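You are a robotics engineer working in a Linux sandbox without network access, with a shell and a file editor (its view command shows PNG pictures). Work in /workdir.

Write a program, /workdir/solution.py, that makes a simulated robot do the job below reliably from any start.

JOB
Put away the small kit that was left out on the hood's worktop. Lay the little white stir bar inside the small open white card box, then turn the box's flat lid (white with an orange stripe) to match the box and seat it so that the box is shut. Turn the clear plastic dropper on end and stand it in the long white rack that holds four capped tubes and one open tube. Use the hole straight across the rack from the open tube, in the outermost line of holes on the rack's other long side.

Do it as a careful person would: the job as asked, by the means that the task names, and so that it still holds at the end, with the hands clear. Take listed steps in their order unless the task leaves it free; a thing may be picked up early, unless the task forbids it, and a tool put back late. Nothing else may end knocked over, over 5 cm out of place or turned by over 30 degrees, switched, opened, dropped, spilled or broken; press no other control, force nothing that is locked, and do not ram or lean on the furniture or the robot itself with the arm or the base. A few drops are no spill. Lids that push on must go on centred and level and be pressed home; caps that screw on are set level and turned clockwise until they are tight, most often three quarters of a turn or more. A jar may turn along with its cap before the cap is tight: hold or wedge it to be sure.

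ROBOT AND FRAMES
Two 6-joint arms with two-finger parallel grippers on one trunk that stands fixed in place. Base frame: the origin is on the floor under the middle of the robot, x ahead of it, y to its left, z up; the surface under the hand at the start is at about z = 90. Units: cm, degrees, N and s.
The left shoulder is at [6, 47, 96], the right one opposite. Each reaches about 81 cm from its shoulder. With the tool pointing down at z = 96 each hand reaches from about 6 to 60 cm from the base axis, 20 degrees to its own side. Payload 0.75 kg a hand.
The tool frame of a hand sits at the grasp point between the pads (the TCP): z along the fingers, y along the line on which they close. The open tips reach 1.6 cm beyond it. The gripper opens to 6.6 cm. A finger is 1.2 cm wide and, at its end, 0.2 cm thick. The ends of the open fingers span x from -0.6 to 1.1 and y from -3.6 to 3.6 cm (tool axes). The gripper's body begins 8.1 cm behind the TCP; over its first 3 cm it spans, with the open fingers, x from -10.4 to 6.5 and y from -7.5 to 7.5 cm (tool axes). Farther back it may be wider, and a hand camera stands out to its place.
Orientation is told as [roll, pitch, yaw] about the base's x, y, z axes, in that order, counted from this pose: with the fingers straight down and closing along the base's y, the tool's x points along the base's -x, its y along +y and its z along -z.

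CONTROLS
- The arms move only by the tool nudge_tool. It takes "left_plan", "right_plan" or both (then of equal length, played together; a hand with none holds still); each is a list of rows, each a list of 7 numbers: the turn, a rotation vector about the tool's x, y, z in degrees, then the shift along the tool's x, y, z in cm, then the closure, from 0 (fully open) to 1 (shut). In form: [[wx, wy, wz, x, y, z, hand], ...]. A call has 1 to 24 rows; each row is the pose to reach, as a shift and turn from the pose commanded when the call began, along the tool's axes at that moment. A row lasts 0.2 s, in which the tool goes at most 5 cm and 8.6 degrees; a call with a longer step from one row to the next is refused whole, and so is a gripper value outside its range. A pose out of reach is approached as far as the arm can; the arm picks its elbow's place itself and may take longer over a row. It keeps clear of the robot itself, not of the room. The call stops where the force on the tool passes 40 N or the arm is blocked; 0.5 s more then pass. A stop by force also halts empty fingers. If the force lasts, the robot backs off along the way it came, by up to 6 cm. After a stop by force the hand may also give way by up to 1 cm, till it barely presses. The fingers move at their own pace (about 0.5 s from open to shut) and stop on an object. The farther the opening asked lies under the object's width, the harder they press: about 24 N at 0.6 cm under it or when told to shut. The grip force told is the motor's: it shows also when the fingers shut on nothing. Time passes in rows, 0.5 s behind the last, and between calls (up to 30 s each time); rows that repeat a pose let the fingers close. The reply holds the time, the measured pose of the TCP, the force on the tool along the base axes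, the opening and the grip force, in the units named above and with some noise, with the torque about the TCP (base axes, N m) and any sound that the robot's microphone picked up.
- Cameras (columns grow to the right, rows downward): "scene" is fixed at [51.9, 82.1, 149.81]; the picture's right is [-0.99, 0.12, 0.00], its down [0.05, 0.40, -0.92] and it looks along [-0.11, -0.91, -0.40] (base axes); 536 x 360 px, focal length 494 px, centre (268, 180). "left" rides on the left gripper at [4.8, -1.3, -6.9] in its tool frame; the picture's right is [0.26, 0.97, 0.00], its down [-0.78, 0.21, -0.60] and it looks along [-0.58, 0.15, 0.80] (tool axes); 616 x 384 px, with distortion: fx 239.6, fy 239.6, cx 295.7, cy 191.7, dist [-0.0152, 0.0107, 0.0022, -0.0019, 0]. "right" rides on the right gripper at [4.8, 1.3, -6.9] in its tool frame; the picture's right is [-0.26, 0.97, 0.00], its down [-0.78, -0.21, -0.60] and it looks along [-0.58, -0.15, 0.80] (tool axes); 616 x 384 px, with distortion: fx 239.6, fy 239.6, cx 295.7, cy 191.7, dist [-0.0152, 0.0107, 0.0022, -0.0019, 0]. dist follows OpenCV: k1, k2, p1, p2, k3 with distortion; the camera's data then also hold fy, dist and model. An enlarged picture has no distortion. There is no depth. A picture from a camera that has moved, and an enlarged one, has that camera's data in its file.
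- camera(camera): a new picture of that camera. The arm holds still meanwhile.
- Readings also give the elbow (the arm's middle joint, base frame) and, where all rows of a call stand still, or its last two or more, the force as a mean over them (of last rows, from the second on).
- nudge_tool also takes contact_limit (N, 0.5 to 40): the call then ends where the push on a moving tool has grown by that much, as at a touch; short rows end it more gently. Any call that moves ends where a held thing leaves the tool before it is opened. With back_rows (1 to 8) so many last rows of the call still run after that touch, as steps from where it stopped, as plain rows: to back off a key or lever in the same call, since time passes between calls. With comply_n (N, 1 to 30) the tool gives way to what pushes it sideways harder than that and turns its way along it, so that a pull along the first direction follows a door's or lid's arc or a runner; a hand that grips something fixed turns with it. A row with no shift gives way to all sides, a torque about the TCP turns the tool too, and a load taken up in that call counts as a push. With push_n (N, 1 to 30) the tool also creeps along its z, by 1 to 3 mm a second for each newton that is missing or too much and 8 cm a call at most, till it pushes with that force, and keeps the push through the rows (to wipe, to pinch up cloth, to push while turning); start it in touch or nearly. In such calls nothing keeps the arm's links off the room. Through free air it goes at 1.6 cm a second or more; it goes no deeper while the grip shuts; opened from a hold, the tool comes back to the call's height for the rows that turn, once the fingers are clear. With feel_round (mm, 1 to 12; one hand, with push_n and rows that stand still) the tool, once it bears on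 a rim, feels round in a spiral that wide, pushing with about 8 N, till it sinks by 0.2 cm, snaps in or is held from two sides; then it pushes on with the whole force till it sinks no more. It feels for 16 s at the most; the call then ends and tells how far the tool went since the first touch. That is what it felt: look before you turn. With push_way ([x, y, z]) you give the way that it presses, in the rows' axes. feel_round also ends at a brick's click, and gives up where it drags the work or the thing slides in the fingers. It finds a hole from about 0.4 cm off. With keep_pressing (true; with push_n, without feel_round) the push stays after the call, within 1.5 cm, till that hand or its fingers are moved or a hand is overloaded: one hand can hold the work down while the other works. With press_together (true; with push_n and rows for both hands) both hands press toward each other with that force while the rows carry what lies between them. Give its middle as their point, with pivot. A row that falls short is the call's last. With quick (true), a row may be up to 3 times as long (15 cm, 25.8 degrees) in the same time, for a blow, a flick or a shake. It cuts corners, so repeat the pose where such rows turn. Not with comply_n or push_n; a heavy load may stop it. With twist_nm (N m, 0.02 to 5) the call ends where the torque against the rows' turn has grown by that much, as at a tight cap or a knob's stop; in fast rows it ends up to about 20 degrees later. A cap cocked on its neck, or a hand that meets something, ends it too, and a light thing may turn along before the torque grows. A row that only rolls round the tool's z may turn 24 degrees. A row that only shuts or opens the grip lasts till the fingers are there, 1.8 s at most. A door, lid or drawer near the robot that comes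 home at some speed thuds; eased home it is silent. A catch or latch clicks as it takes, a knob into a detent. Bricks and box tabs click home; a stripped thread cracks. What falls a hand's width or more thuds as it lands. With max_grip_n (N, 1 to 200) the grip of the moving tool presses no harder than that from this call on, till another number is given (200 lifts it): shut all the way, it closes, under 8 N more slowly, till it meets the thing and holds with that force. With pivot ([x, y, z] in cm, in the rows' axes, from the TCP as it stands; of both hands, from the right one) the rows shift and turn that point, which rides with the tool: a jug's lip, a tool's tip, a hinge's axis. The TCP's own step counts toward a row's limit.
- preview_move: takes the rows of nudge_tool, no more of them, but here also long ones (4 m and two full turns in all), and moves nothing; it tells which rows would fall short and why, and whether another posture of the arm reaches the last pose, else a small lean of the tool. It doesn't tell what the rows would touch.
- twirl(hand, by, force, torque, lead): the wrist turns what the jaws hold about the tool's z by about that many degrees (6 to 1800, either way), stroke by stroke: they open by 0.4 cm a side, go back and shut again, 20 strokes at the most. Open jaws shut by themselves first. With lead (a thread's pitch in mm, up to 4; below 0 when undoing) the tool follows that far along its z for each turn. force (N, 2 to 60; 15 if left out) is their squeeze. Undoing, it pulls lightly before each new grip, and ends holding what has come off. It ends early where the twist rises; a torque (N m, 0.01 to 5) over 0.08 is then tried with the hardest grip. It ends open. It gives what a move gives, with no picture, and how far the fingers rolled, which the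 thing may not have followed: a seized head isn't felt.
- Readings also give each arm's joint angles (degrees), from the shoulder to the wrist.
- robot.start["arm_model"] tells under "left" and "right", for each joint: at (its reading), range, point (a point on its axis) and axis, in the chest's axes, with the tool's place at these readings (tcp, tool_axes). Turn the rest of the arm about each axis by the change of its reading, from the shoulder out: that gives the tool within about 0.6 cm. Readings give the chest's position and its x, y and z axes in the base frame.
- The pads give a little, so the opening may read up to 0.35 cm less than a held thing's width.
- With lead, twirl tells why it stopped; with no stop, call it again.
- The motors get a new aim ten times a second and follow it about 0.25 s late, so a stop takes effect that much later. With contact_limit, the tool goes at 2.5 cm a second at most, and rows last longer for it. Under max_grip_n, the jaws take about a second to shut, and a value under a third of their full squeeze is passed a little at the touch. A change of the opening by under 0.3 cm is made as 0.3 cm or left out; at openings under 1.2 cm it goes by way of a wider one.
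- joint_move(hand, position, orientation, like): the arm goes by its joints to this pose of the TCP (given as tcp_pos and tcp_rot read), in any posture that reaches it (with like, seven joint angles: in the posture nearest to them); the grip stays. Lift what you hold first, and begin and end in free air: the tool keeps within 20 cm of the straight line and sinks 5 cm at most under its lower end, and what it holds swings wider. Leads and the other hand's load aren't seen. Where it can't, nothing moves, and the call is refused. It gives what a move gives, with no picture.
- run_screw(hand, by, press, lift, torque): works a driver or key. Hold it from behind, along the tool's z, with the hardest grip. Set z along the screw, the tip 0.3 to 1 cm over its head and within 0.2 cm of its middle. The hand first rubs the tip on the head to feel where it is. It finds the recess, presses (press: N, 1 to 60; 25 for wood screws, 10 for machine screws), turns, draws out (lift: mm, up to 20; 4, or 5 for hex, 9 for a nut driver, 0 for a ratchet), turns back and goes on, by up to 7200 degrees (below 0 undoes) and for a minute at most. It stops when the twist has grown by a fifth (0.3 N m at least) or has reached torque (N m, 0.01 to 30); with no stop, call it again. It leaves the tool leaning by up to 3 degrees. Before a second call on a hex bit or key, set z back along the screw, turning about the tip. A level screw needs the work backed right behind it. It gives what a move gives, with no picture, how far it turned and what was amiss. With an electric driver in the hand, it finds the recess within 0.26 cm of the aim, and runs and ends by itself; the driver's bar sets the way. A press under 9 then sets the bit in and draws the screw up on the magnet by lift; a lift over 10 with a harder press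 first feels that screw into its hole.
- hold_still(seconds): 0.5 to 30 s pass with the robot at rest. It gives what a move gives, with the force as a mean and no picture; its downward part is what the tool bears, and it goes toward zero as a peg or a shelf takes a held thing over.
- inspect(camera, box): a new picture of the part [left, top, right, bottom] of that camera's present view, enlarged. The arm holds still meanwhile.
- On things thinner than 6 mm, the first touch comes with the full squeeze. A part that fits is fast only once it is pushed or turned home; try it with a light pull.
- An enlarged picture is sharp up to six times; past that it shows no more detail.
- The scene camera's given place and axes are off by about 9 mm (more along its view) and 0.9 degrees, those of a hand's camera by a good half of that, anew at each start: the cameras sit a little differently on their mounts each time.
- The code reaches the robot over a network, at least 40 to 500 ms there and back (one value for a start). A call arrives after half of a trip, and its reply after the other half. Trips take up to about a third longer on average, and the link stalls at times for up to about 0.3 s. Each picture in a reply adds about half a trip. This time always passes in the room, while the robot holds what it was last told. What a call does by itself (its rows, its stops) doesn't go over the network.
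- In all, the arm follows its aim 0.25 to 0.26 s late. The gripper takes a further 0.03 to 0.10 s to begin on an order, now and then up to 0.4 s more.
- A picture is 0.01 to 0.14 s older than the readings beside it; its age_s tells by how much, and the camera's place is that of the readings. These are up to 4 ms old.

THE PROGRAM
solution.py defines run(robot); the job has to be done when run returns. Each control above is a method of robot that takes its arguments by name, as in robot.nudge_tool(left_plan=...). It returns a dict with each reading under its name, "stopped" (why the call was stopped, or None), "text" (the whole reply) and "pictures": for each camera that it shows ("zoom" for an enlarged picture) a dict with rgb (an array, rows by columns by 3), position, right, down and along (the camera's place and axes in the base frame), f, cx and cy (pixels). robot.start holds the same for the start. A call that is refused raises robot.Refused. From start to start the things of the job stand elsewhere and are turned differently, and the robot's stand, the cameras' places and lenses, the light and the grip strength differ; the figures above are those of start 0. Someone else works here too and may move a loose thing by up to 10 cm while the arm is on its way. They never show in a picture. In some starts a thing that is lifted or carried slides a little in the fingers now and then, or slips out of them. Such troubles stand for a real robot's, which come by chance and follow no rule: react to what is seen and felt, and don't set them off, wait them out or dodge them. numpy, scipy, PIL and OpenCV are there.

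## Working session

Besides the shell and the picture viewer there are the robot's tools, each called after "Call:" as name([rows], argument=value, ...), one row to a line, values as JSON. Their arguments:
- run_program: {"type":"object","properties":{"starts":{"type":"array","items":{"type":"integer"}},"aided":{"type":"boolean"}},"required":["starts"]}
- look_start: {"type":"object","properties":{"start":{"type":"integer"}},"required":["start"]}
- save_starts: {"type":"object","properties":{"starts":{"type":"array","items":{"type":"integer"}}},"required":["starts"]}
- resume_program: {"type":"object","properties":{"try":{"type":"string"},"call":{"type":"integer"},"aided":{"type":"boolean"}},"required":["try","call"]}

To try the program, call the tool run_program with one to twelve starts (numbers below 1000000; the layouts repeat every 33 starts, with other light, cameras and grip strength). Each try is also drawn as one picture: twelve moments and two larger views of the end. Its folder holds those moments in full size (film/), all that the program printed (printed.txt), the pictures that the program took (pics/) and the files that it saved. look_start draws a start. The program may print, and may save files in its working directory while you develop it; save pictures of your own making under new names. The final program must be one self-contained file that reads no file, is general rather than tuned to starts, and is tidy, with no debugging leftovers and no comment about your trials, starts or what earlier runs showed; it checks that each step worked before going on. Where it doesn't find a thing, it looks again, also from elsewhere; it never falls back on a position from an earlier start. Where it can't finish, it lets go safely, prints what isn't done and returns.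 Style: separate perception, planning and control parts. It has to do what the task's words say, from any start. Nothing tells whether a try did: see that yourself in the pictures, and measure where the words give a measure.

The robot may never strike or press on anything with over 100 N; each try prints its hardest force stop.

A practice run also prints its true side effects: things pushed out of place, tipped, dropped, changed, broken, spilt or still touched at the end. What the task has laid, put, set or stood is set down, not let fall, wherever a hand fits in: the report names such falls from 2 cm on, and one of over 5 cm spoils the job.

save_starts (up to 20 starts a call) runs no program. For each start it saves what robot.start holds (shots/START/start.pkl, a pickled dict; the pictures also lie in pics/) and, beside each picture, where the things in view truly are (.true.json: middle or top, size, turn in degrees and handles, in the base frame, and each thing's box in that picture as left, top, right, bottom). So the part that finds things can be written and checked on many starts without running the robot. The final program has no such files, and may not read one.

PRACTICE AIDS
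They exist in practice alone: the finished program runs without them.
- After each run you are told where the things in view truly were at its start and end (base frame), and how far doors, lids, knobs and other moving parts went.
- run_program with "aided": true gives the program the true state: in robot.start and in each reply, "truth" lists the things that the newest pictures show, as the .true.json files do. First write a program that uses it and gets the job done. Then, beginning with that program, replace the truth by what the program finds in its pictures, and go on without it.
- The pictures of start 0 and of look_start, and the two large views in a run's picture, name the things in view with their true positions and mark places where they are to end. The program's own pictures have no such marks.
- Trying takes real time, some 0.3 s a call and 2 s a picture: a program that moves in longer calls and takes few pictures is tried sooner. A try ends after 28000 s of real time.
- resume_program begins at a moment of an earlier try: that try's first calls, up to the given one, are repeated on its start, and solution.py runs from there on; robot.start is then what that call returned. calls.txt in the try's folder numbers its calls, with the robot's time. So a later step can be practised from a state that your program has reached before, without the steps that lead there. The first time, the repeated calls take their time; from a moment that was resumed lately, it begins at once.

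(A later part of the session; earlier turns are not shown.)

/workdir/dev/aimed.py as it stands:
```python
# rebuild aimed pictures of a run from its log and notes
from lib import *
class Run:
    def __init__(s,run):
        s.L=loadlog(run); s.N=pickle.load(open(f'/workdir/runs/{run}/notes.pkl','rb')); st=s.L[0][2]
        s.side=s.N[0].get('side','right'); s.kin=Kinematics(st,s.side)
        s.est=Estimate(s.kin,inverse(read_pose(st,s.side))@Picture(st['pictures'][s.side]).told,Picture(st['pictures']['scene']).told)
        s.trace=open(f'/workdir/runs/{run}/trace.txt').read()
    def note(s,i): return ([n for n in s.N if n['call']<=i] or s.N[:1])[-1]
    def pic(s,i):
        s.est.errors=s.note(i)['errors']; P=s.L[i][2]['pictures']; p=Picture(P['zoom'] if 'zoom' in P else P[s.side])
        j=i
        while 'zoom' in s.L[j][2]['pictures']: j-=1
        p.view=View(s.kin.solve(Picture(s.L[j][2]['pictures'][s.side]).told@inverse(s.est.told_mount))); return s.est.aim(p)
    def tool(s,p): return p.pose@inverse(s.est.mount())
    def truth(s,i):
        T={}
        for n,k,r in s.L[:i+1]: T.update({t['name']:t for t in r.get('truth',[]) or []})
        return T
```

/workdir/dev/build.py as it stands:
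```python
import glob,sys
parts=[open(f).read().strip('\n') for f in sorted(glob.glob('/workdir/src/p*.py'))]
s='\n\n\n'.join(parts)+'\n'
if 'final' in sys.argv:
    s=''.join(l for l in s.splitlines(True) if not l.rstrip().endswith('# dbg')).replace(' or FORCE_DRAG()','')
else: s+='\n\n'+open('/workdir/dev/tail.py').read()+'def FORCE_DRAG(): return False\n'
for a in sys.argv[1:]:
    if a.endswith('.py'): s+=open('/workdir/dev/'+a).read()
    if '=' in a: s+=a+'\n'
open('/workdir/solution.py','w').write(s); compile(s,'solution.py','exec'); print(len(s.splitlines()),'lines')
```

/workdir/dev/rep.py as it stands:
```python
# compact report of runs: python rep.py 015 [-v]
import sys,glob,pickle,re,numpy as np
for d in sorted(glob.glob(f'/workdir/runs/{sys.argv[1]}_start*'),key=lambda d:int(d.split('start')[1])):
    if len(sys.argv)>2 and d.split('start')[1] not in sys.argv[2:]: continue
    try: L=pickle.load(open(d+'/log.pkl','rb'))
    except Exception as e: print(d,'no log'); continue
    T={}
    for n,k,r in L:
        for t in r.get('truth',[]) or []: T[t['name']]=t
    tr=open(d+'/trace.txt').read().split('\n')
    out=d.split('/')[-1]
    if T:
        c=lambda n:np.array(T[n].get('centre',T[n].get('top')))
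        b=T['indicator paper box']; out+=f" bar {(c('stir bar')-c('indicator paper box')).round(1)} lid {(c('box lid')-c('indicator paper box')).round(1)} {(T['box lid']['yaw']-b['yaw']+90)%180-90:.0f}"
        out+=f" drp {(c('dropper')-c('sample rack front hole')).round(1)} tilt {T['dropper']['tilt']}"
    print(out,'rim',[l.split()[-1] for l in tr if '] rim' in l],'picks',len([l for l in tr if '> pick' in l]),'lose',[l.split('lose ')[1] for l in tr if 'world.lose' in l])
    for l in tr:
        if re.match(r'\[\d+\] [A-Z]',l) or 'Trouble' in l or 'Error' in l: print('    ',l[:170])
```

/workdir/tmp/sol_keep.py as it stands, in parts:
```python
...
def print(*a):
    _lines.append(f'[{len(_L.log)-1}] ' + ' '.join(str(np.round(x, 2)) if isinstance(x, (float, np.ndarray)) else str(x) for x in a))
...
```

Call:
run_program(starts=[75,76,77,78,79,80], aided=true)

```text
start 75: the program ran to its end; ended at 730 s after 323 calls; force stops 0; side effects: none; picture: runs/044_start75/film.png
truly, at the start (base frame, cm): stir bar middle [33.6, 5.9, 90.5], turned -62.0 degrees; indicator paper box middle [39.9, 3.6, 91.3], turned 1.0 degrees; dropper middle [47.8, -0.6, 90.7], turned -89.0 degrees; sample rack front hole top [60.2, -1.5, 90.5], turned -92.0 degrees; heat knob middle [32.9, -16.5, 96.6], turned to 0.0 degrees (shut 0.0, open 270.0); rubber stopper middle [61.0, 32.0, 103.7], turned -60.0 degrees; large flask middle [44.8, -21.0, 110.1], turned -104.0 degrees; thermometer middle [44.8, -21.4, 116.6], turned -135.0 degrees; stir knob middle [32.9, -26.0, 96.6], turned to 90.0 degrees (shut 0.0, open 270.0); box lid middle [38.0, 10.0, 90.1], turned -90.0 degrees; hotplate stirrer middle [41.3, -21.2, 115.0], turned -90.0 degrees; small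 flask middle [61.0, 32.0, 96.8], turned -60.0 degrees; tube cap middle [65.9, -3.6, 99.9], turned -120.0 degrees; mixer switch middle [65.1, 42.6, 92.9], turned to -11.0 degrees (shut -11.0, open 11.0); sample rack middle [63.1, -0.7, 92.6], turned -92.0 degrees; blank tube middle [65.9, -1.7, 94.5], turned -90.0 degrees
truly, at the end (base frame, cm): indicator paper box middle [39.9, 3.8, 91.3], turned 2.0 degrees; dropper middle [59.9, -0.7, 98.3], turned -55.0 degrees; sample rack front hole top [60.2, -1.2, 90.5], turned -92.0 degrees; stir knob middle [32.9, -26.0, 96.6], turned to 90.0 degrees (shut 0.0, open 270.0); funnel adaptor middle [41.2, -59.3, 107.9], turned -131.0 degrees; heat knob middle [32.9, -16.5, 96.6], turned to 0.0 degrees (shut 0.0, open 270.0); stand clamp jaw middle [42.7, -57.4, 110.9], turned to 0.3 degrees (shut 0.0, open 55.0); hotplate power switch middle [39.9, -29.3, 92.9], turned to 11.0 degrees (shut -11.0, open 11.0); large flask middle [44.8, -21.0, 110.1], turned -104.0 degrees; thermometer middle [44.8, -21.4, 116.6], turned -135.0 degrees; filter flask middle [41.9, -58.6, 99.6], turned -131.0 degrees; stand clamp thumb screw middle [45.7, -59.2, 111.0], turned to 0.0 degrees (shut 0.0, open 720.0); hotplate stirrer middle [41.3, -21.2, 115.0], turned -90.0 degrees; retort stand middle [42.9, -56.5, 121.0], turned -90.0 degrees
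truly, parts that move: heat knob turns from 0 (shut) to 270 (open) degrees: 0 at the start, 0 to 0 on the way, 0 at the end; stir knob turns from 0 (shut) to 270 (open) degrees: 90 at the start, 90 to 90 on the way, 90 at the end; mixer switch turns from -11 (shut) to 11 (open) degrees: -11 at the start, -11 to -11 on the way, -11 at the end; hotplate power switch turns from -11 (shut) to 11 (open) degrees: 11 at the start, 11 to 11 on the way, 11 at the end; stand clamp jaw turns from 0 (shut) to 55 (open) degrees: 0.3 at the start, 0.3 to 0.3 on the way, 0.3 at the end; stand clamp thumb screw turns from 0 (shut) to 720 (open) degrees: 0 at the start, 0 to 0 on the way, 0 at the end
[65] Trying again: INJECTED drop at [-5.  -0.6  6.3].
[237] Trying again: INJECTED drop at [43.5 -2.3 96. ]. cpu 76s calls 324

start 76: the program ran to its end; ended at 785 s after 384 calls; force stops 0; side effects: none; picture: runs/044_start76/film.png
truly, at the start (base frame, cm): stir bar middle [35.4, -8.8, 90.5], turned 28.0 degrees; indicator paper box middle [42.8, -4.9, 91.3], turned 66.0 degrees; dropper middle [42.5, 8.2, 90.7], turned 81.0 degrees; sample rack front hole top [60.2, -1.5, 90.5], turned -92.0 degrees; heat knob middle [32.9, -16.5, 96.6], turned to 0.0 degrees (shut 0.0, open 270.0); large flask middle [44.8, -21.0, 110.1], turned -104.0 degrees; thermometer middle [44.8, -21.4, 116.6], turned -135.0 degrees; stir knob middle [32.9, -26.0, 96.6], turned to 90.0 degrees (shut 0.0, open 270.0); hotplate stirrer middle [41.3, -21.2, 115.0], turned -90.0 degrees; box lid middle [38.0, 10.0, 90.1], turned -90.0 degrees; tube cap middle [65.7, -9.3, 99.9], turned -115.0 degrees; tube cap middle [65.8, -7.4, 99.9], turned -70.0 degrees; tube cap middle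 [65.8, -5.5, 99.9], turned -105.0 degrees; sample tube middle [65.7, -9.3, 95.3], turned -115.0 degrees; tube cap middle [65.9, -3.6, 99.9], turned -120.0 degrees; sample tube middle [65.8, -7.4, 95.3], turned -70.0 degrees
truly, at the end (base frame, cm): stir bar middle [44.9, -1.7, 90.9], turned -114.0 degrees; indicator paper box middle [44.8, -1.8, 91.3], turned 67.0 degrees; dropper middle [59.6, -0.6, 98.2], turned -30.0 degrees; sample rack front hole top [60.2, -1.5, 90.5], turned -92.0 degrees; stir knob middle [32.9, -26.0, 96.6], turned to 90.0 degrees (shut 0.0, open 270.0); funnel clamp middle [38.7, -62.1, 111.0], turned -131.0 degrees; funnel adaptor middle [41.2, -59.3, 107.9], turned -131.0 degrees; stand clamp jaw middle [42.7, -57.4, 110.9], turned to 0.3 degrees (shut 0.0, open 55.0); heat knob middle [32.9, -16.5, 96.6], turned to 0.0 degrees (shut 0.0, open 270.0); hotplate power switch middle [39.9, -29.3, 92.9], turned to 11.0 degrees (shut -11.0, open 11.0); filter funnel middle [41.5, -58.8, 118.7], turned -104.0 degrees; large flask middle [44.8, -21.0, 110.1], turned -104.0 degrees; thermometer middle [44.8, -21.4, 116.6], turned -135.0 degrees; filter flask middle [41.9, -58.6, 99.6], turned -131.0 degrees; stand clamp thumb screw middle [45.7, -59.2, 111.0], turned to 0.0 degrees (shut 0.0, open 720.0); hotplate stirrer middle [41.3, -21.2, 115.0], turned -90.0 degrees
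truly, parts that move: heat knob turns from 0 (shut) to 270 (open) degrees: 0 at the start, 0 to 0 on the way, 0 at the end; stir knob turns from 0 (shut) to 270 (open) degrees: 90 at the start, 90 to 90 on the way, 90 at the end; stand clamp jaw turns from 0 (shut) to 55 (open) degrees: 0.3 at the start, 0.3 to 0.3 on the way, 0.3 at the end; hotplate power switch turns from -11 (shut) to 11 (open) degrees: 11 at the start, 11 to 11 on the way, 11 at the end; stand clamp thumb screw turns from 0 (shut) to 720 (open) degrees: 0 at the start, 0 to 0 on the way, 0 at the end
[97] Trying again: INJECTED drop at [-9.4 -6.6  2.9].
[186] Trying again: a move was cut short (stopped in row 6 (right hand): the held thing left the tool; the commanded pose is now the measured one).
[219] Trying again: a move was cut short (stopped in row 24 (right hand): the held thing left the tool; the commanded pose is now the measured one).
[290] Trying again: INJECTED drop at [39.8  7.1 93.2]. cpu 135s calls 385

start 77: the program ran to its end; ended at 700 s after 328 calls; force stops 0; side effects: none; picture: runs/044_start77/film.png
truly, at the start (base frame, cm): stir bar middle [36.9, -22.0, 90.5], turned 150.0 degrees; indicator paper box middle [45.4, -14.3, 91.3], turned 94.0 degrees; dropper middle [50.0, -13.0, 90.7], turned -90.0 degrees; sample rack front hole top [60.2, -16.5, 90.5], turned -92.0 degrees; heat knob middle [32.9, -31.5, 96.6], turned to 0.0 degrees (shut 0.0, open 270.0); large flask middle [44.8, -36.0, 110.1], turned -104.0 degrees; thermometer middle [44.8, -36.4, 116.6], turned -135.0 degrees; stir knob middle [32.9, -41.0, 96.6], turned to 90.0 degrees (shut 0.0, open 270.0); hotplate stirrer middle [41.3, -36.2, 115.0], turned -90.0 degrees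; small beaker middle [60.0, 41.0, 93.6], turned -125.0 degrees; teaspoon middle [58.5, 60.5, 90.7], turned -84.0 degrees; battery balance tare key middle [65.1, 49.1, 93.6], slid to -0.0 (shut 0.0, open 0.2); box lid middle [38.0, -5.0, 90.1], turned -90.0 degrees; tube cap middle [65.7, -24.3, 99.9], turned -115.0 degrees; tube cap middle [65.8, -22.4, 99.9], turned -70.0 degrees; tube cap middle [65.8, -20.5, 99.9], turned -105.0 degrees
truly, at the end (base frame, cm): indicator paper box middle [43.5, -6.2, 91.3], turned 96.0 degrees; dropper middle [59.6, -15.7, 98.3], turned -93.0 degrees; sample rack front hole top [60.3, -16.2, 90.5], turned -92.0 degrees; stir knob middle [32.9, -41.0, 96.6], turned to 90.0 degrees (shut 0.0, open 270.0); heat knob middle [32.9, -31.5, 96.6], turned to 0.0 degrees (shut 0.0, open 270.0); large flask middle [44.8, -36.0, 110.1], turned -104.0 degrees; thermometer middle [44.8, -36.4, 116.6], turned -135.0 degrees; hotplate stirrer middle [41.3, -36.2, 115.0], turned -90.0 degrees; funnel adaptor middle [41.2, -74.3, 107.9], turned -131.0 degrees; filter flask middle [41.9, -73.6, 99.6], turned -131.0 degrees; retort stand middle [42.9, -71.5, 121.0], turned -90.0 degrees
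truly, parts that move: heat knob turns from 0 (shut) to 270 (open) degrees: 0 at the start, 0 to 0 on the way, 0 at the end; stir knob turns from 0 (shut) to 270 (open) degrees: 90 at the start, 90 to 90 on the way, 90 at the end; battery balance tare key slides from 0 (shut) to 2 (open) mm: -0 at the start, -0 to -0 on the way, -0 at the end; stand clamp jaw turns from 0 (shut) to 55 (open) degrees: 0.3 at the start, 0.3 to 0.3 on the way, 0.3 at the end; stand clamp thumb screw turns from 0 (shut) to 720 (open) degrees: 0 at the start, 0 to 0 on the way, 0 at the end
[61] Trying again: INJECTED drop at [-5.1  1.6  7.3].
[139] Drag [-2.5  0.   0. ]
[218] Trying again: INJECTED drop at [ 49.8 -11.   95.9]. cpu 87s calls 329

start 78: the program ran to its end; ended at 996 s after 561 calls; force stops 0; side effects: none; picture: runs/044_start78/film.png
truly, at the start (base frame, cm): stir bar middle [41.3, -9.5, 90.5], turned -126.0 degrees; indicator paper box middle [47.0, -2.6, 91.3], turned 23.0 degrees; dropper middle [55.0, -3.0, 90.7], turned -90.0 degrees; sample rack front hole top [65.2, -6.5, 90.5], turned -92.0 degrees; heat knob middle [37.9, -21.5, 96.6], turned to 0.0 degrees (shut 0.0, open 270.0); box lid middle [43.0, 5.0, 90.1], turned -90.0 degrees; large flask middle [49.8, -26.0, 110.1], turned -104.0 degrees; thermometer middle [49.8, -26.4, 116.6], turned -135.0 degrees; hotplate stirrer middle [46.3, -26.2, 115.0], turned -90.0 degrees; rubber stopper middle [66.0, 27.0, 103.7], turned -60.0 degrees
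truly, at the end (base frame, cm): indicator paper box middle [47.1, -2.4, 91.3], turned 24.0 degrees; dropper middle [63.6, -7.1, 98.3], turned -106.0 degrees; sample rack front hole top [64.3, -7.6, 90.5], turned -85.0 degrees; stir knob middle [37.9, -31.0, 96.6], turned to 90.0 degrees (shut 0.0, open 270.0); heat knob middle [37.9, -21.5, 96.6], turned to 0.0 degrees (shut 0.0, open 270.0); hotplate power switch middle [44.9, -34.2, 92.9], turned to 11.0 degrees (shut -11.0, open 11.0); large flask middle [49.8, -26.0, 110.1], turned -104.0 degrees; thermometer middle [49.8, -26.4, 116.6], turned -135.0 degrees; funnel adaptor middle [46.2, -64.3, 107.9], turned -131.0 degrees; stand clamp jaw middle [47.7, -62.4, 110.9], turned to 0.3 degrees (shut 0.0, open 55.0); hotplate stirrer middle [46.3, -26.2, 115.0], turned -90.0 degrees; filter flask middle [46.9, -63.6, 99.6], turned -131.0 degrees; retort stand middle [47.9, -61.5, 121.0], turned -90.0 degrees
truly, parts that move: heat knob turns from 0 (shut) to 270 (open) degrees: 0 at the start, 0 to 0 on the way, 0 at the end; stir knob turns from 0 (shut) to 270 (open) degrees: 90 at the start, 90 to 90 on the way, 90 at the end; hotplate power switch turns from -11 (shut) to 11 (open) degrees: 11 at the start, 11 to 11 on the way, 11 at the end; stand clamp jaw turns from 0 (shut) to 55 (open) degrees: 0.3 at the start, 0.3 to 0.3 on the way, 0.3 at the end
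].
[154] Trying again: a move was cut short (stopped in row 7 (right hand): the held thing left the tool; the commanded pose is now the measured one).
[263] Trying again: INJECTED drop at [ 61.4  -1.4 105.6].
[358] Trying again: the dropper does not stand upright in its hole.
[408] Trying again: the dropper does not stand upright in its hole.
[454] Trying again: the dropper does not stand upright in its hole.
[475] Trying again: the dropper keeps leaning, and is to be laid down and taken afresh. cpu 95s calls 562

start 79: the program ran to its end; ended at 661 s after 340 calls; force stops 0; side effects: none; picture: runs/044_start79/film.png
truly, at the start (base frame, cm): stir bar middle [36.2, -18.4, 90.5], turned 49.0 degrees; indicator paper box middle [32.1, -4.5, 91.3], turned -90.0 degrees; dropper middle [46.2, -10.9, 90.7], turned 100.0 degrees; sample rack front hole top [60.2, -16.5, 90.5], turned -92.0 degrees; heat knob middle [32.9, -31.5, 96.6], turned to 0.0 degrees (shut 0.0, open 270.0); large flask middle [44.8, -36.0, 110.1], turned -104.0 degrees; thermometer middle [44.8, -36.4, 116.6], turned -135.0 degrees; stir knob middle [32.9, -41.0, 96.6], turned to 90.0 degrees (shut 0.0, open 270.0); hotplate stirrer middle [41.3, -36.2, 115.0], turned -90.0 degrees; box lid middle [38.0, -5.0, 90.1], turned -90.0 degrees; small beaker middle [60.0, 41.0, 93.6], turned -125.0 degrees; teaspoon middle [58.5, 60.5, 90.7], turned -84.0 degrees; battery balance tare key middle [65.1, 49.1, 93.6], slid to -0.0 (shut 0.0, open 0.2); mixer switch middle [65.1, 27.6, 92.9], turned to -11.0 degrees (shut -11.0, open 11.0); rubber stopper middle [61.0, 17.0, 103.7], turned -60.0 degrees; mixer cup middle [72.0, 30.0, 100.0], slid to -0.0 (shut 0.0, open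 0.4)
truly, at the end (base frame, cm): indicator paper box middle [32.3, -2.5, 91.3], turned -89.0 degrees; dropper middle [59.6, -15.6, 98.2], turned -90.0 degrees; sample rack front hole top [60.3, -16.2, 90.5], turned -92.0 degrees; stir knob middle [32.9, -41.0, 96.6], turned to 90.0 degrees (shut 0.0, open 270.0); heat knob middle [32.9, -31.5, 96.6], turned to 0.0 degrees (shut 0.0, open 270.0); large flask middle [44.8, -36.0, 110.1], turned -104.0 degrees; thermometer middle [44.8, -36.4, 116.6], turned -135.0 degrees; hotplate power switch middle [39.9, -44.2, 92.9], turned to 11.0 degrees (shut -11.0, open 11.0); hotplate stirrer middle [41.3, -36.2, 115.0], turned -90.0 degrees; filter flask middle [41.9, -73.6, 99.6], turned -131.0 degrees; retort stand middle [42.9, -71.5, 121.0], turned -90.0 degrees
truly, parts that move: heat knob turns from 0 (shut) to 270 (open) degrees: 0 at the start, 0 to 0 on the way, 0 at the end; stir knob turns from 0 (shut) to 270 (open) degrees: 90 at the start, 90 to 90 on the way, 90 at the end; battery balance tare key slides from 0 (shut) to 2 (open) mm: -0 at the start, -0 to -0 on the way, -0 at the end; mixer switch turns from -11 (shut) to 11 (open) degrees: -11 at the start, -11 to -11 on the way, -11 at the end; mixer cup slides from 0 (shut) to 4 (open) mm: -0 at the start, -0 to -0 on the way, -0 at the end; hotplate power switch turns from -11 (shut) to 11 (open) degrees: 11 at the start, 11 to 11 on the way, 11 at the end
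[98] Trying again: INJECTED drop at [  3.7 -14.6   2. ].
[213] Trying again: the lid has not snapped home.
[251] Trying again: INJECTED drop at [46.1 -9.9 95.6]. cpu 85s calls 341

start 80: the program ran to its end; ended at 601 s after 324 calls; force stops 0; side effects: none; picture: runs/044_start80/film.png
truly, at the start (base frame, cm): stir bar middle [42.6, -10.4, 90.5], turned 34.0 degrees; indicator paper box middle [33.7, -1.7, 91.4], turned 138.0 degrees; dropper middle [45.6, 6.0, 90.7], turned 78.0 degrees; sample rack front hole top [60.2, -1.5, 90.5], turned -92.0 degrees; funnel clamp middle [38.7, -62.1, 111.0], turned -131.0 degrees; funnel adaptor middle [41.2, -59.3, 107.9], turned -131.0 degrees; filter flask middle [41.9, -58.6, 99.6], turned -131.0 degrees; spare hose middle [33.1, -76.2, 89.1]; box lid middle [38.0, 10.0, 90.1], turned -90.0 degrees; pliers middle [37.4, -84.0, 90.7], turned 178.0 degrees; retort stand middle [42.9, -56.5, 121.0], turned -90.0 degrees; pliers handle middle [36.3, -86.7, 90.6], turned to 0.0 degrees (shut 0.0, open 24.0); heat knob middle [32.9, -16.5, 96.6], turned to 0.0 degrees (shut 0.0, open 270.0); white wipe middle [39.2, -93.6, 90.1], its own corners [[33.6, -90.9, 90.1], [33.9, -90.9, 90.2], [44.8, -91.2, 90.2], [44.5, -91.2, 90.1]], 55% lying open; wash bottle middle [51.4, -90.7, 95.6], turned -172.0 degrees; glass stopcock middle [57.5, -83.4, 91.1], turned 170.0 degrees
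truly, at the end (base frame, cm): indicator paper box middle [33.8, -1.5, 91.4], turned 137.0 degrees; dropper middle [59.9, -0.7, 98.3], turned -112.0 degrees; sample rack front hole top [60.2, -1.3, 90.5], turned -92.0 degrees; stir knob middle [32.9, -26.0, 96.6], turned to 90.0 degrees (shut 0.0, open 270.0); funnel adaptor middle [41.2, -59.3, 107.9], turned -131.0 degrees; heat knob middle [32.9, -16.5, 96.6], turned to 0.0 degrees (shut 0.0, open 270.0); stand clamp jaw middle [42.7, -57.4, 110.9], turned to 0.3 degrees (shut 0.0, open 55.0); hotplate power switch middle [39.9, -29.2, 92.9], turned to 11.0 degrees (shut -11.0, open 11.0); large flask middle [44.8, -21.0, 110.1], turned -104.0 degrees; thermometer middle [44.8, -21.4, 116.6], turned -135.0 degrees; filter flask middle [41.9, -58.6, 99.6], turned -131.0 degrees; hotplate stirrer middle [41.3, -21.2, 115.0], turned -90.0 degrees; retort stand middle [42.9, -56.5, 121.0], turned -90.0 degrees
truly, parts that move: pliers handle turns from 0 (shut) to 24 (open) degrees: 0 at the start, 0 to 0 on the way, 0 at the end; heat knob turns from 0 (shut) to 270 (open) degrees: 0 at the start, 0 to 0 on the way, 0 at the end; stopcock key turns from 0 (shut) to 90 (open) degrees: 0 at the start, 0 to 0 on the way, 0 at the end; stir knob turns from 0 (shut) to 270 (open) degrees: 90 at the start, 90 to 90 on the way, 90 at the end; hotplate power switch turns from -11 (shut) to 11 (open) degrees: 11 at the start, 11 to 11 on the way, 11 at the end; stand clamp jaw turns from 0 (shut) to 55 (open) degrees: 0.3 at the start, 0.3 to 0.3 on the way, 0.3 at the end
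[66] Trying again: INJECTED drop at [-0.3 -5.4  5.7].
[242] Trying again: INJECTED drop at [60.8 -0.6 98. ]. cpu 64s calls 325
```

```bash
cd /workdir; python dev/build.py; python dev/rep.py 044 | grep -v "^   "; dev/x /workdir/dev/rel.py 044; awk -F'[][]' '$2>=190 && $2<=232' runs/044_start79/trace.txt | cut -c1-150; cat > /tmp/t.py <<'E'
from aimed import *
R=Run('044_start79')
for i in range(200,228):
    n,k,r=R.L[i]; T=R.truth(i)
    if n=='nudge_tool': print(i,(np.array(T['box lid']['centre'])-T['indicator paper box']['centre']).round(1),T['box lid']['yaw'],T['box lid'].get('tilt'),r['right_force'],r.get('heard'))
R=Run('044_start78'); last=None
for i in range(250,len(R.L)):
    T=R.truth(i); v=(T['sample rack']['centre'],T['sample rack']['yaw'])
    if v!=last: print(i,v,T['dropper']['centre'],T['dropper']['tilt'],T['dropper']['yaw']); last=v
E
dev/x /tmp/t.py
```

```text
2529 lines
044_start75 bar [ 0.1 -0.1 -0.4] lid [0.  0.  1.6] -1 drp [-0.3  0.5  7.8] tilt 84 rim [] picks 6 lose ['stir bar', 'dropper', 'dropper']
044_start76 bar [ 0.1  0.1 -0.4] lid [0.  0.  1.6] -1 drp [-0.6  0.9  7.7] tilt 92 rim [] picks 8 lose ['stir bar', 'lid', 'lid', 'dropper', 'dropper']
044_start77 bar [ 0.   0.  -0.4] lid [0.  0.  1.6] 0 drp [-0.7  0.5  7.8] tilt 87 rim [] picks 6 lose ['stir bar', 'box', 'lid', 'dropper', 'dropper']
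044_start78 bar [ 0.1 -0.1 -0.4] lid [0.  0.  1.6] -1 drp [-0.7  0.5  7.8] tilt 87 rim [] picks 8 lose ['stir bar', 'lid', 'dropper']
044_start79 bar [-0.5 -0.7 -0.4] lid [0.  0.  1.6] -1 drp [-0.7  0.6  7.7] tilt 89 rim [] picks 6 lose ['stir bar', 'dropper', 'dropper']
044_start80 bar [ 0.   0.  -0.5] lid [0.  0.  1.5] 1 drp [-0.3  0.6  7.8] tilt 85 rim [] picks 5 lose ['stir bar']
BAD 3
44/78   350 pre [-0.5  0.5  7.8] y -117 t 83 post [1.  1.3 7.1] y -127 t 61 late tips [-0.26  0.8   7.17] dip 32 hd 16 d [-0.14  0.01 -0.39] w0.62
44/78   397 pre [-0.5  0.5  7.7] y  -80 t 87 post [-1.6  0.4  7.3] y  -17 t100  tips [0.13 0.95 7.01] dip 14 hd 17 d [-0.01  0.01 -0.29] w0.62
44/78   443 pre [-0.4  0.3  7.8] y -113 t 83 post [1.  1.3 7.1] y -128 t 61  tips [0.05 0.79 6.94] dip 32 hd 16 d [-0.08  0.09 -0.25] w0.65
GOOD 6
44/75   313 pre [-0.2  0.5  7.8] y  -61 t 85 post [-0.3  0.6  7.8] y  -55 t 84  tips [-0.26  0.98  7.49] dip 32 hd 28 d [0.05 0.01 0.05] w0.62
44/76   374 pre [-0.3  0.9  7.7] y  -60 t 92 post [-0.6  0.9  7.7] y  -30 t 92  tips [-0.16  0.96  7.45] dip 33 hd 28 d [-0.04 -0.02 -0.3 ] w0.63
44/77   318 pre [-0.5  0.8  7.8] y -101 t 86 post [-0.6  0.8  7.8] y  -93 t 87  tips [-0.17  0.82  7.52] dip 38 hd 9 d [-0.07  0.04 -0.47] w0.63
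44/78   548 pre [-0.7  0.4  7.7] y -108 t 87 post [-0.7  0.5  7.8] y -106 t 87  tips [-0.37  0.72  7.46] dip 32 hd 16 d [-0.08  0.05 -0.11] w0.62
44/79   330 pre [-0.6  0.6  7.7] y -115 t 88 post [-0.7  0.7  7.7] y  -90 t 89  tips [-0.19  0.95  7.66] dip 38 hd 11 d [-0.02 -0.08 -0.36] w0.64
44/80   314 pre [-0.4  0.5  7.8] y -113 t 86 post [-0.3  0.6  7.8] y -112 t 85  tips [-0.3   0.87  7.56] dip 33 hd 28 d [ 0.12 -0.07  0.07] w0.63
[195] touch 0.2 [-0.11  0.01 -0.2  -0.4   0.23  0.12]
[196] width 4.12
[198] held [ 0.21 -0.09  0.27  0.17  0.37 -1.21] [14.15 13.15 13.17 13.15 11.64]
[198] > set_down OnBox bool
[198] travel low
[200] held [-0.01 -0.01  0.01 -0.    0.27  0.01] [14.22 13.22 13.21 13.23 13.21]
[202]   observe box True missing []
[202] travel low
[204] held [-0.08  0.01  0.12 -0.54 -3.94 -0.26] [15.   13.97 14.   14.   13.98]
[206]   observe box False missing []
[208] above [ 0.03  0.   -0.4   0.    0.11  0.21]
[211] touch 0.13 [ 0.05 -0.03 -0.13 -0.3   0.07 -0.08]
[211] > press_home ndarray
[212] pressed [-0.08 -0.25  0.15 -1.27  0.58  0.08] False
[213] Trying again: the lid has not snapped home.
[216] held [ 0.03 -0.   -0.06  0.08  0.56  0.14] [14.3  13.31 13.29 13.33 13.24]
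[216] > set_down OnBox bool
[216] travel low
[218] held [-0.   -0.    0.    0.08  0.04  0.09] [14.24 13.24 13.23 13.21 13.22]
[220]   observe box True missing []
[220] travel low
[222] held [ 0.   -0.    0.    0.05 -0.07 -0.04] [14.45 13.43 13.44 13.43 13.45]
[224]   observe box False missing []
[226] above [ 0.02 -0.02 -0.5   0.06 -0.01  0.04]
[229] touch 0.12 [ 0.02 -0.1  -0.12 -0.52  0.19 -0.04]
[229] > press_home ndarray
[230] pressed [-0.15 -0.35  0.13 -1.3   0.6   0.23] True
[231] > let_go OnBox ndarray
203 [ 0.1 -0.1  2.8] -90.0 5 [9.1, 8.4, 1.7] None
207 [ 0.  -0.1  2.2] -90.0 2 [10.8, 14.0, -0.7] None
208 [ 0.  -0.1  1.9] -90.0 2 [5.7, 6.0, -0.5] None
209 [0.  0.  1.9] -90.0 1 [-3.1, -2.1, 3.8] None
210 [0.  0.  1.7] -90.0 1 [-1.6, 0.0, 4.6] None
211 [0.  0.  1.7] -90.0 1 [1.7, 2.4, 8.2] None
212 [0.1 0.  1.6] -90.0 2 [1.4, -0.1, 14.4] None
213 [0.  0.1 1.7] -90.0 2 [3.1, 3.5, -1.0] None
214 [-0.1  0.1  5.1] -90.0 1 [-1.3, 0.7, -8.7] None
217 [ 7.8 -4.5  5.8] -90.0 1 [-13.2, -9.8, -4.1] None
221 [ 0.  -0.3  2.8] -90.0 1 [9.1, 7.8, 1.3] None
225 [-0.1 -0.2  2.1] -90.0 1 [2.9, 2.2, 6.0] None
226 [-0.1 -0.2  2. ] -90.0 1 [1.6, 1.7, -2.5] None
227 [-0.2 -0.2  1.9] -90.0 1 [2.1, 1.7, 7.3] None
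250 ([68.1, -5.7, 92.6], -92.0) [41.2, -6.9, 90.7] 18 -60.0
267 ([68.3, -5.7, 92.6], -91.0) [58.4, -5.8, 91.5] 10 15.0
311 ([68.5, -5.8, 93.5], -88.0) [58.6, -5.9, 94.0] 31 16.0
313 ([67.5, -6.6, 92.6], -85.0) [57.8, -4.7, 99.0] 39 -46.0
334 ([67.4, -6.6, 92.6], -85.0) [64.3, -7.6, 102.4] 83 -118.0
344 ([67.4, -6.6, 92.6], -84.0) [64.2, -7.6, 98.5] 83 -122.0
346 ([67.3, -6.6, 92.6], -85.0) [64.0, -7.5, 98.7] 83 -118.0
347 ([67.1, -6.6, 92.6], -84.0) [63.9, -7.5, 98.3] 83 -121.0
371 ([67.1, -6.7, 92.6], -84.0) [65.4, -6.7, 97.6] 61 -128.0
372 ([67.2, -6.7, 92.6], -85.0) [65.4, -6.9, 97.8] 65 -129.0
388 ([67.2, -6.6, 92.6], -85.0) [64.5, -7.3, 98.9] 87 -91.0
394 ([67.2, -6.5, 92.6], -85.0) [64.0, -7.2, 98.7] 87 -84.0
423 ([67.3, -6.4, 92.6], -85.0) [63.5, -7.3, 98.1] 93 -26.0
440 ([67.1, -6.4, 92.6], -85.0) [63.9, -7.3, 98.7] 83 -113.0
442 ([67.0, -6.4, 92.6], -85.0) [63.9, -7.3, 98.3] 83 -113.0
469 ([67.2, -6.6, 92.6], -85.0) [65.4, -6.5, 97.6] 61 -128.0
545 ([67.1, -6.5, 92.6], -85.0) [63.7, -7.2, 98.8] 86 -111.0
547 ([67.0, -6.5, 92.6], -85.0) [63.6, -7.1, 98.3] 87 -105.0
```

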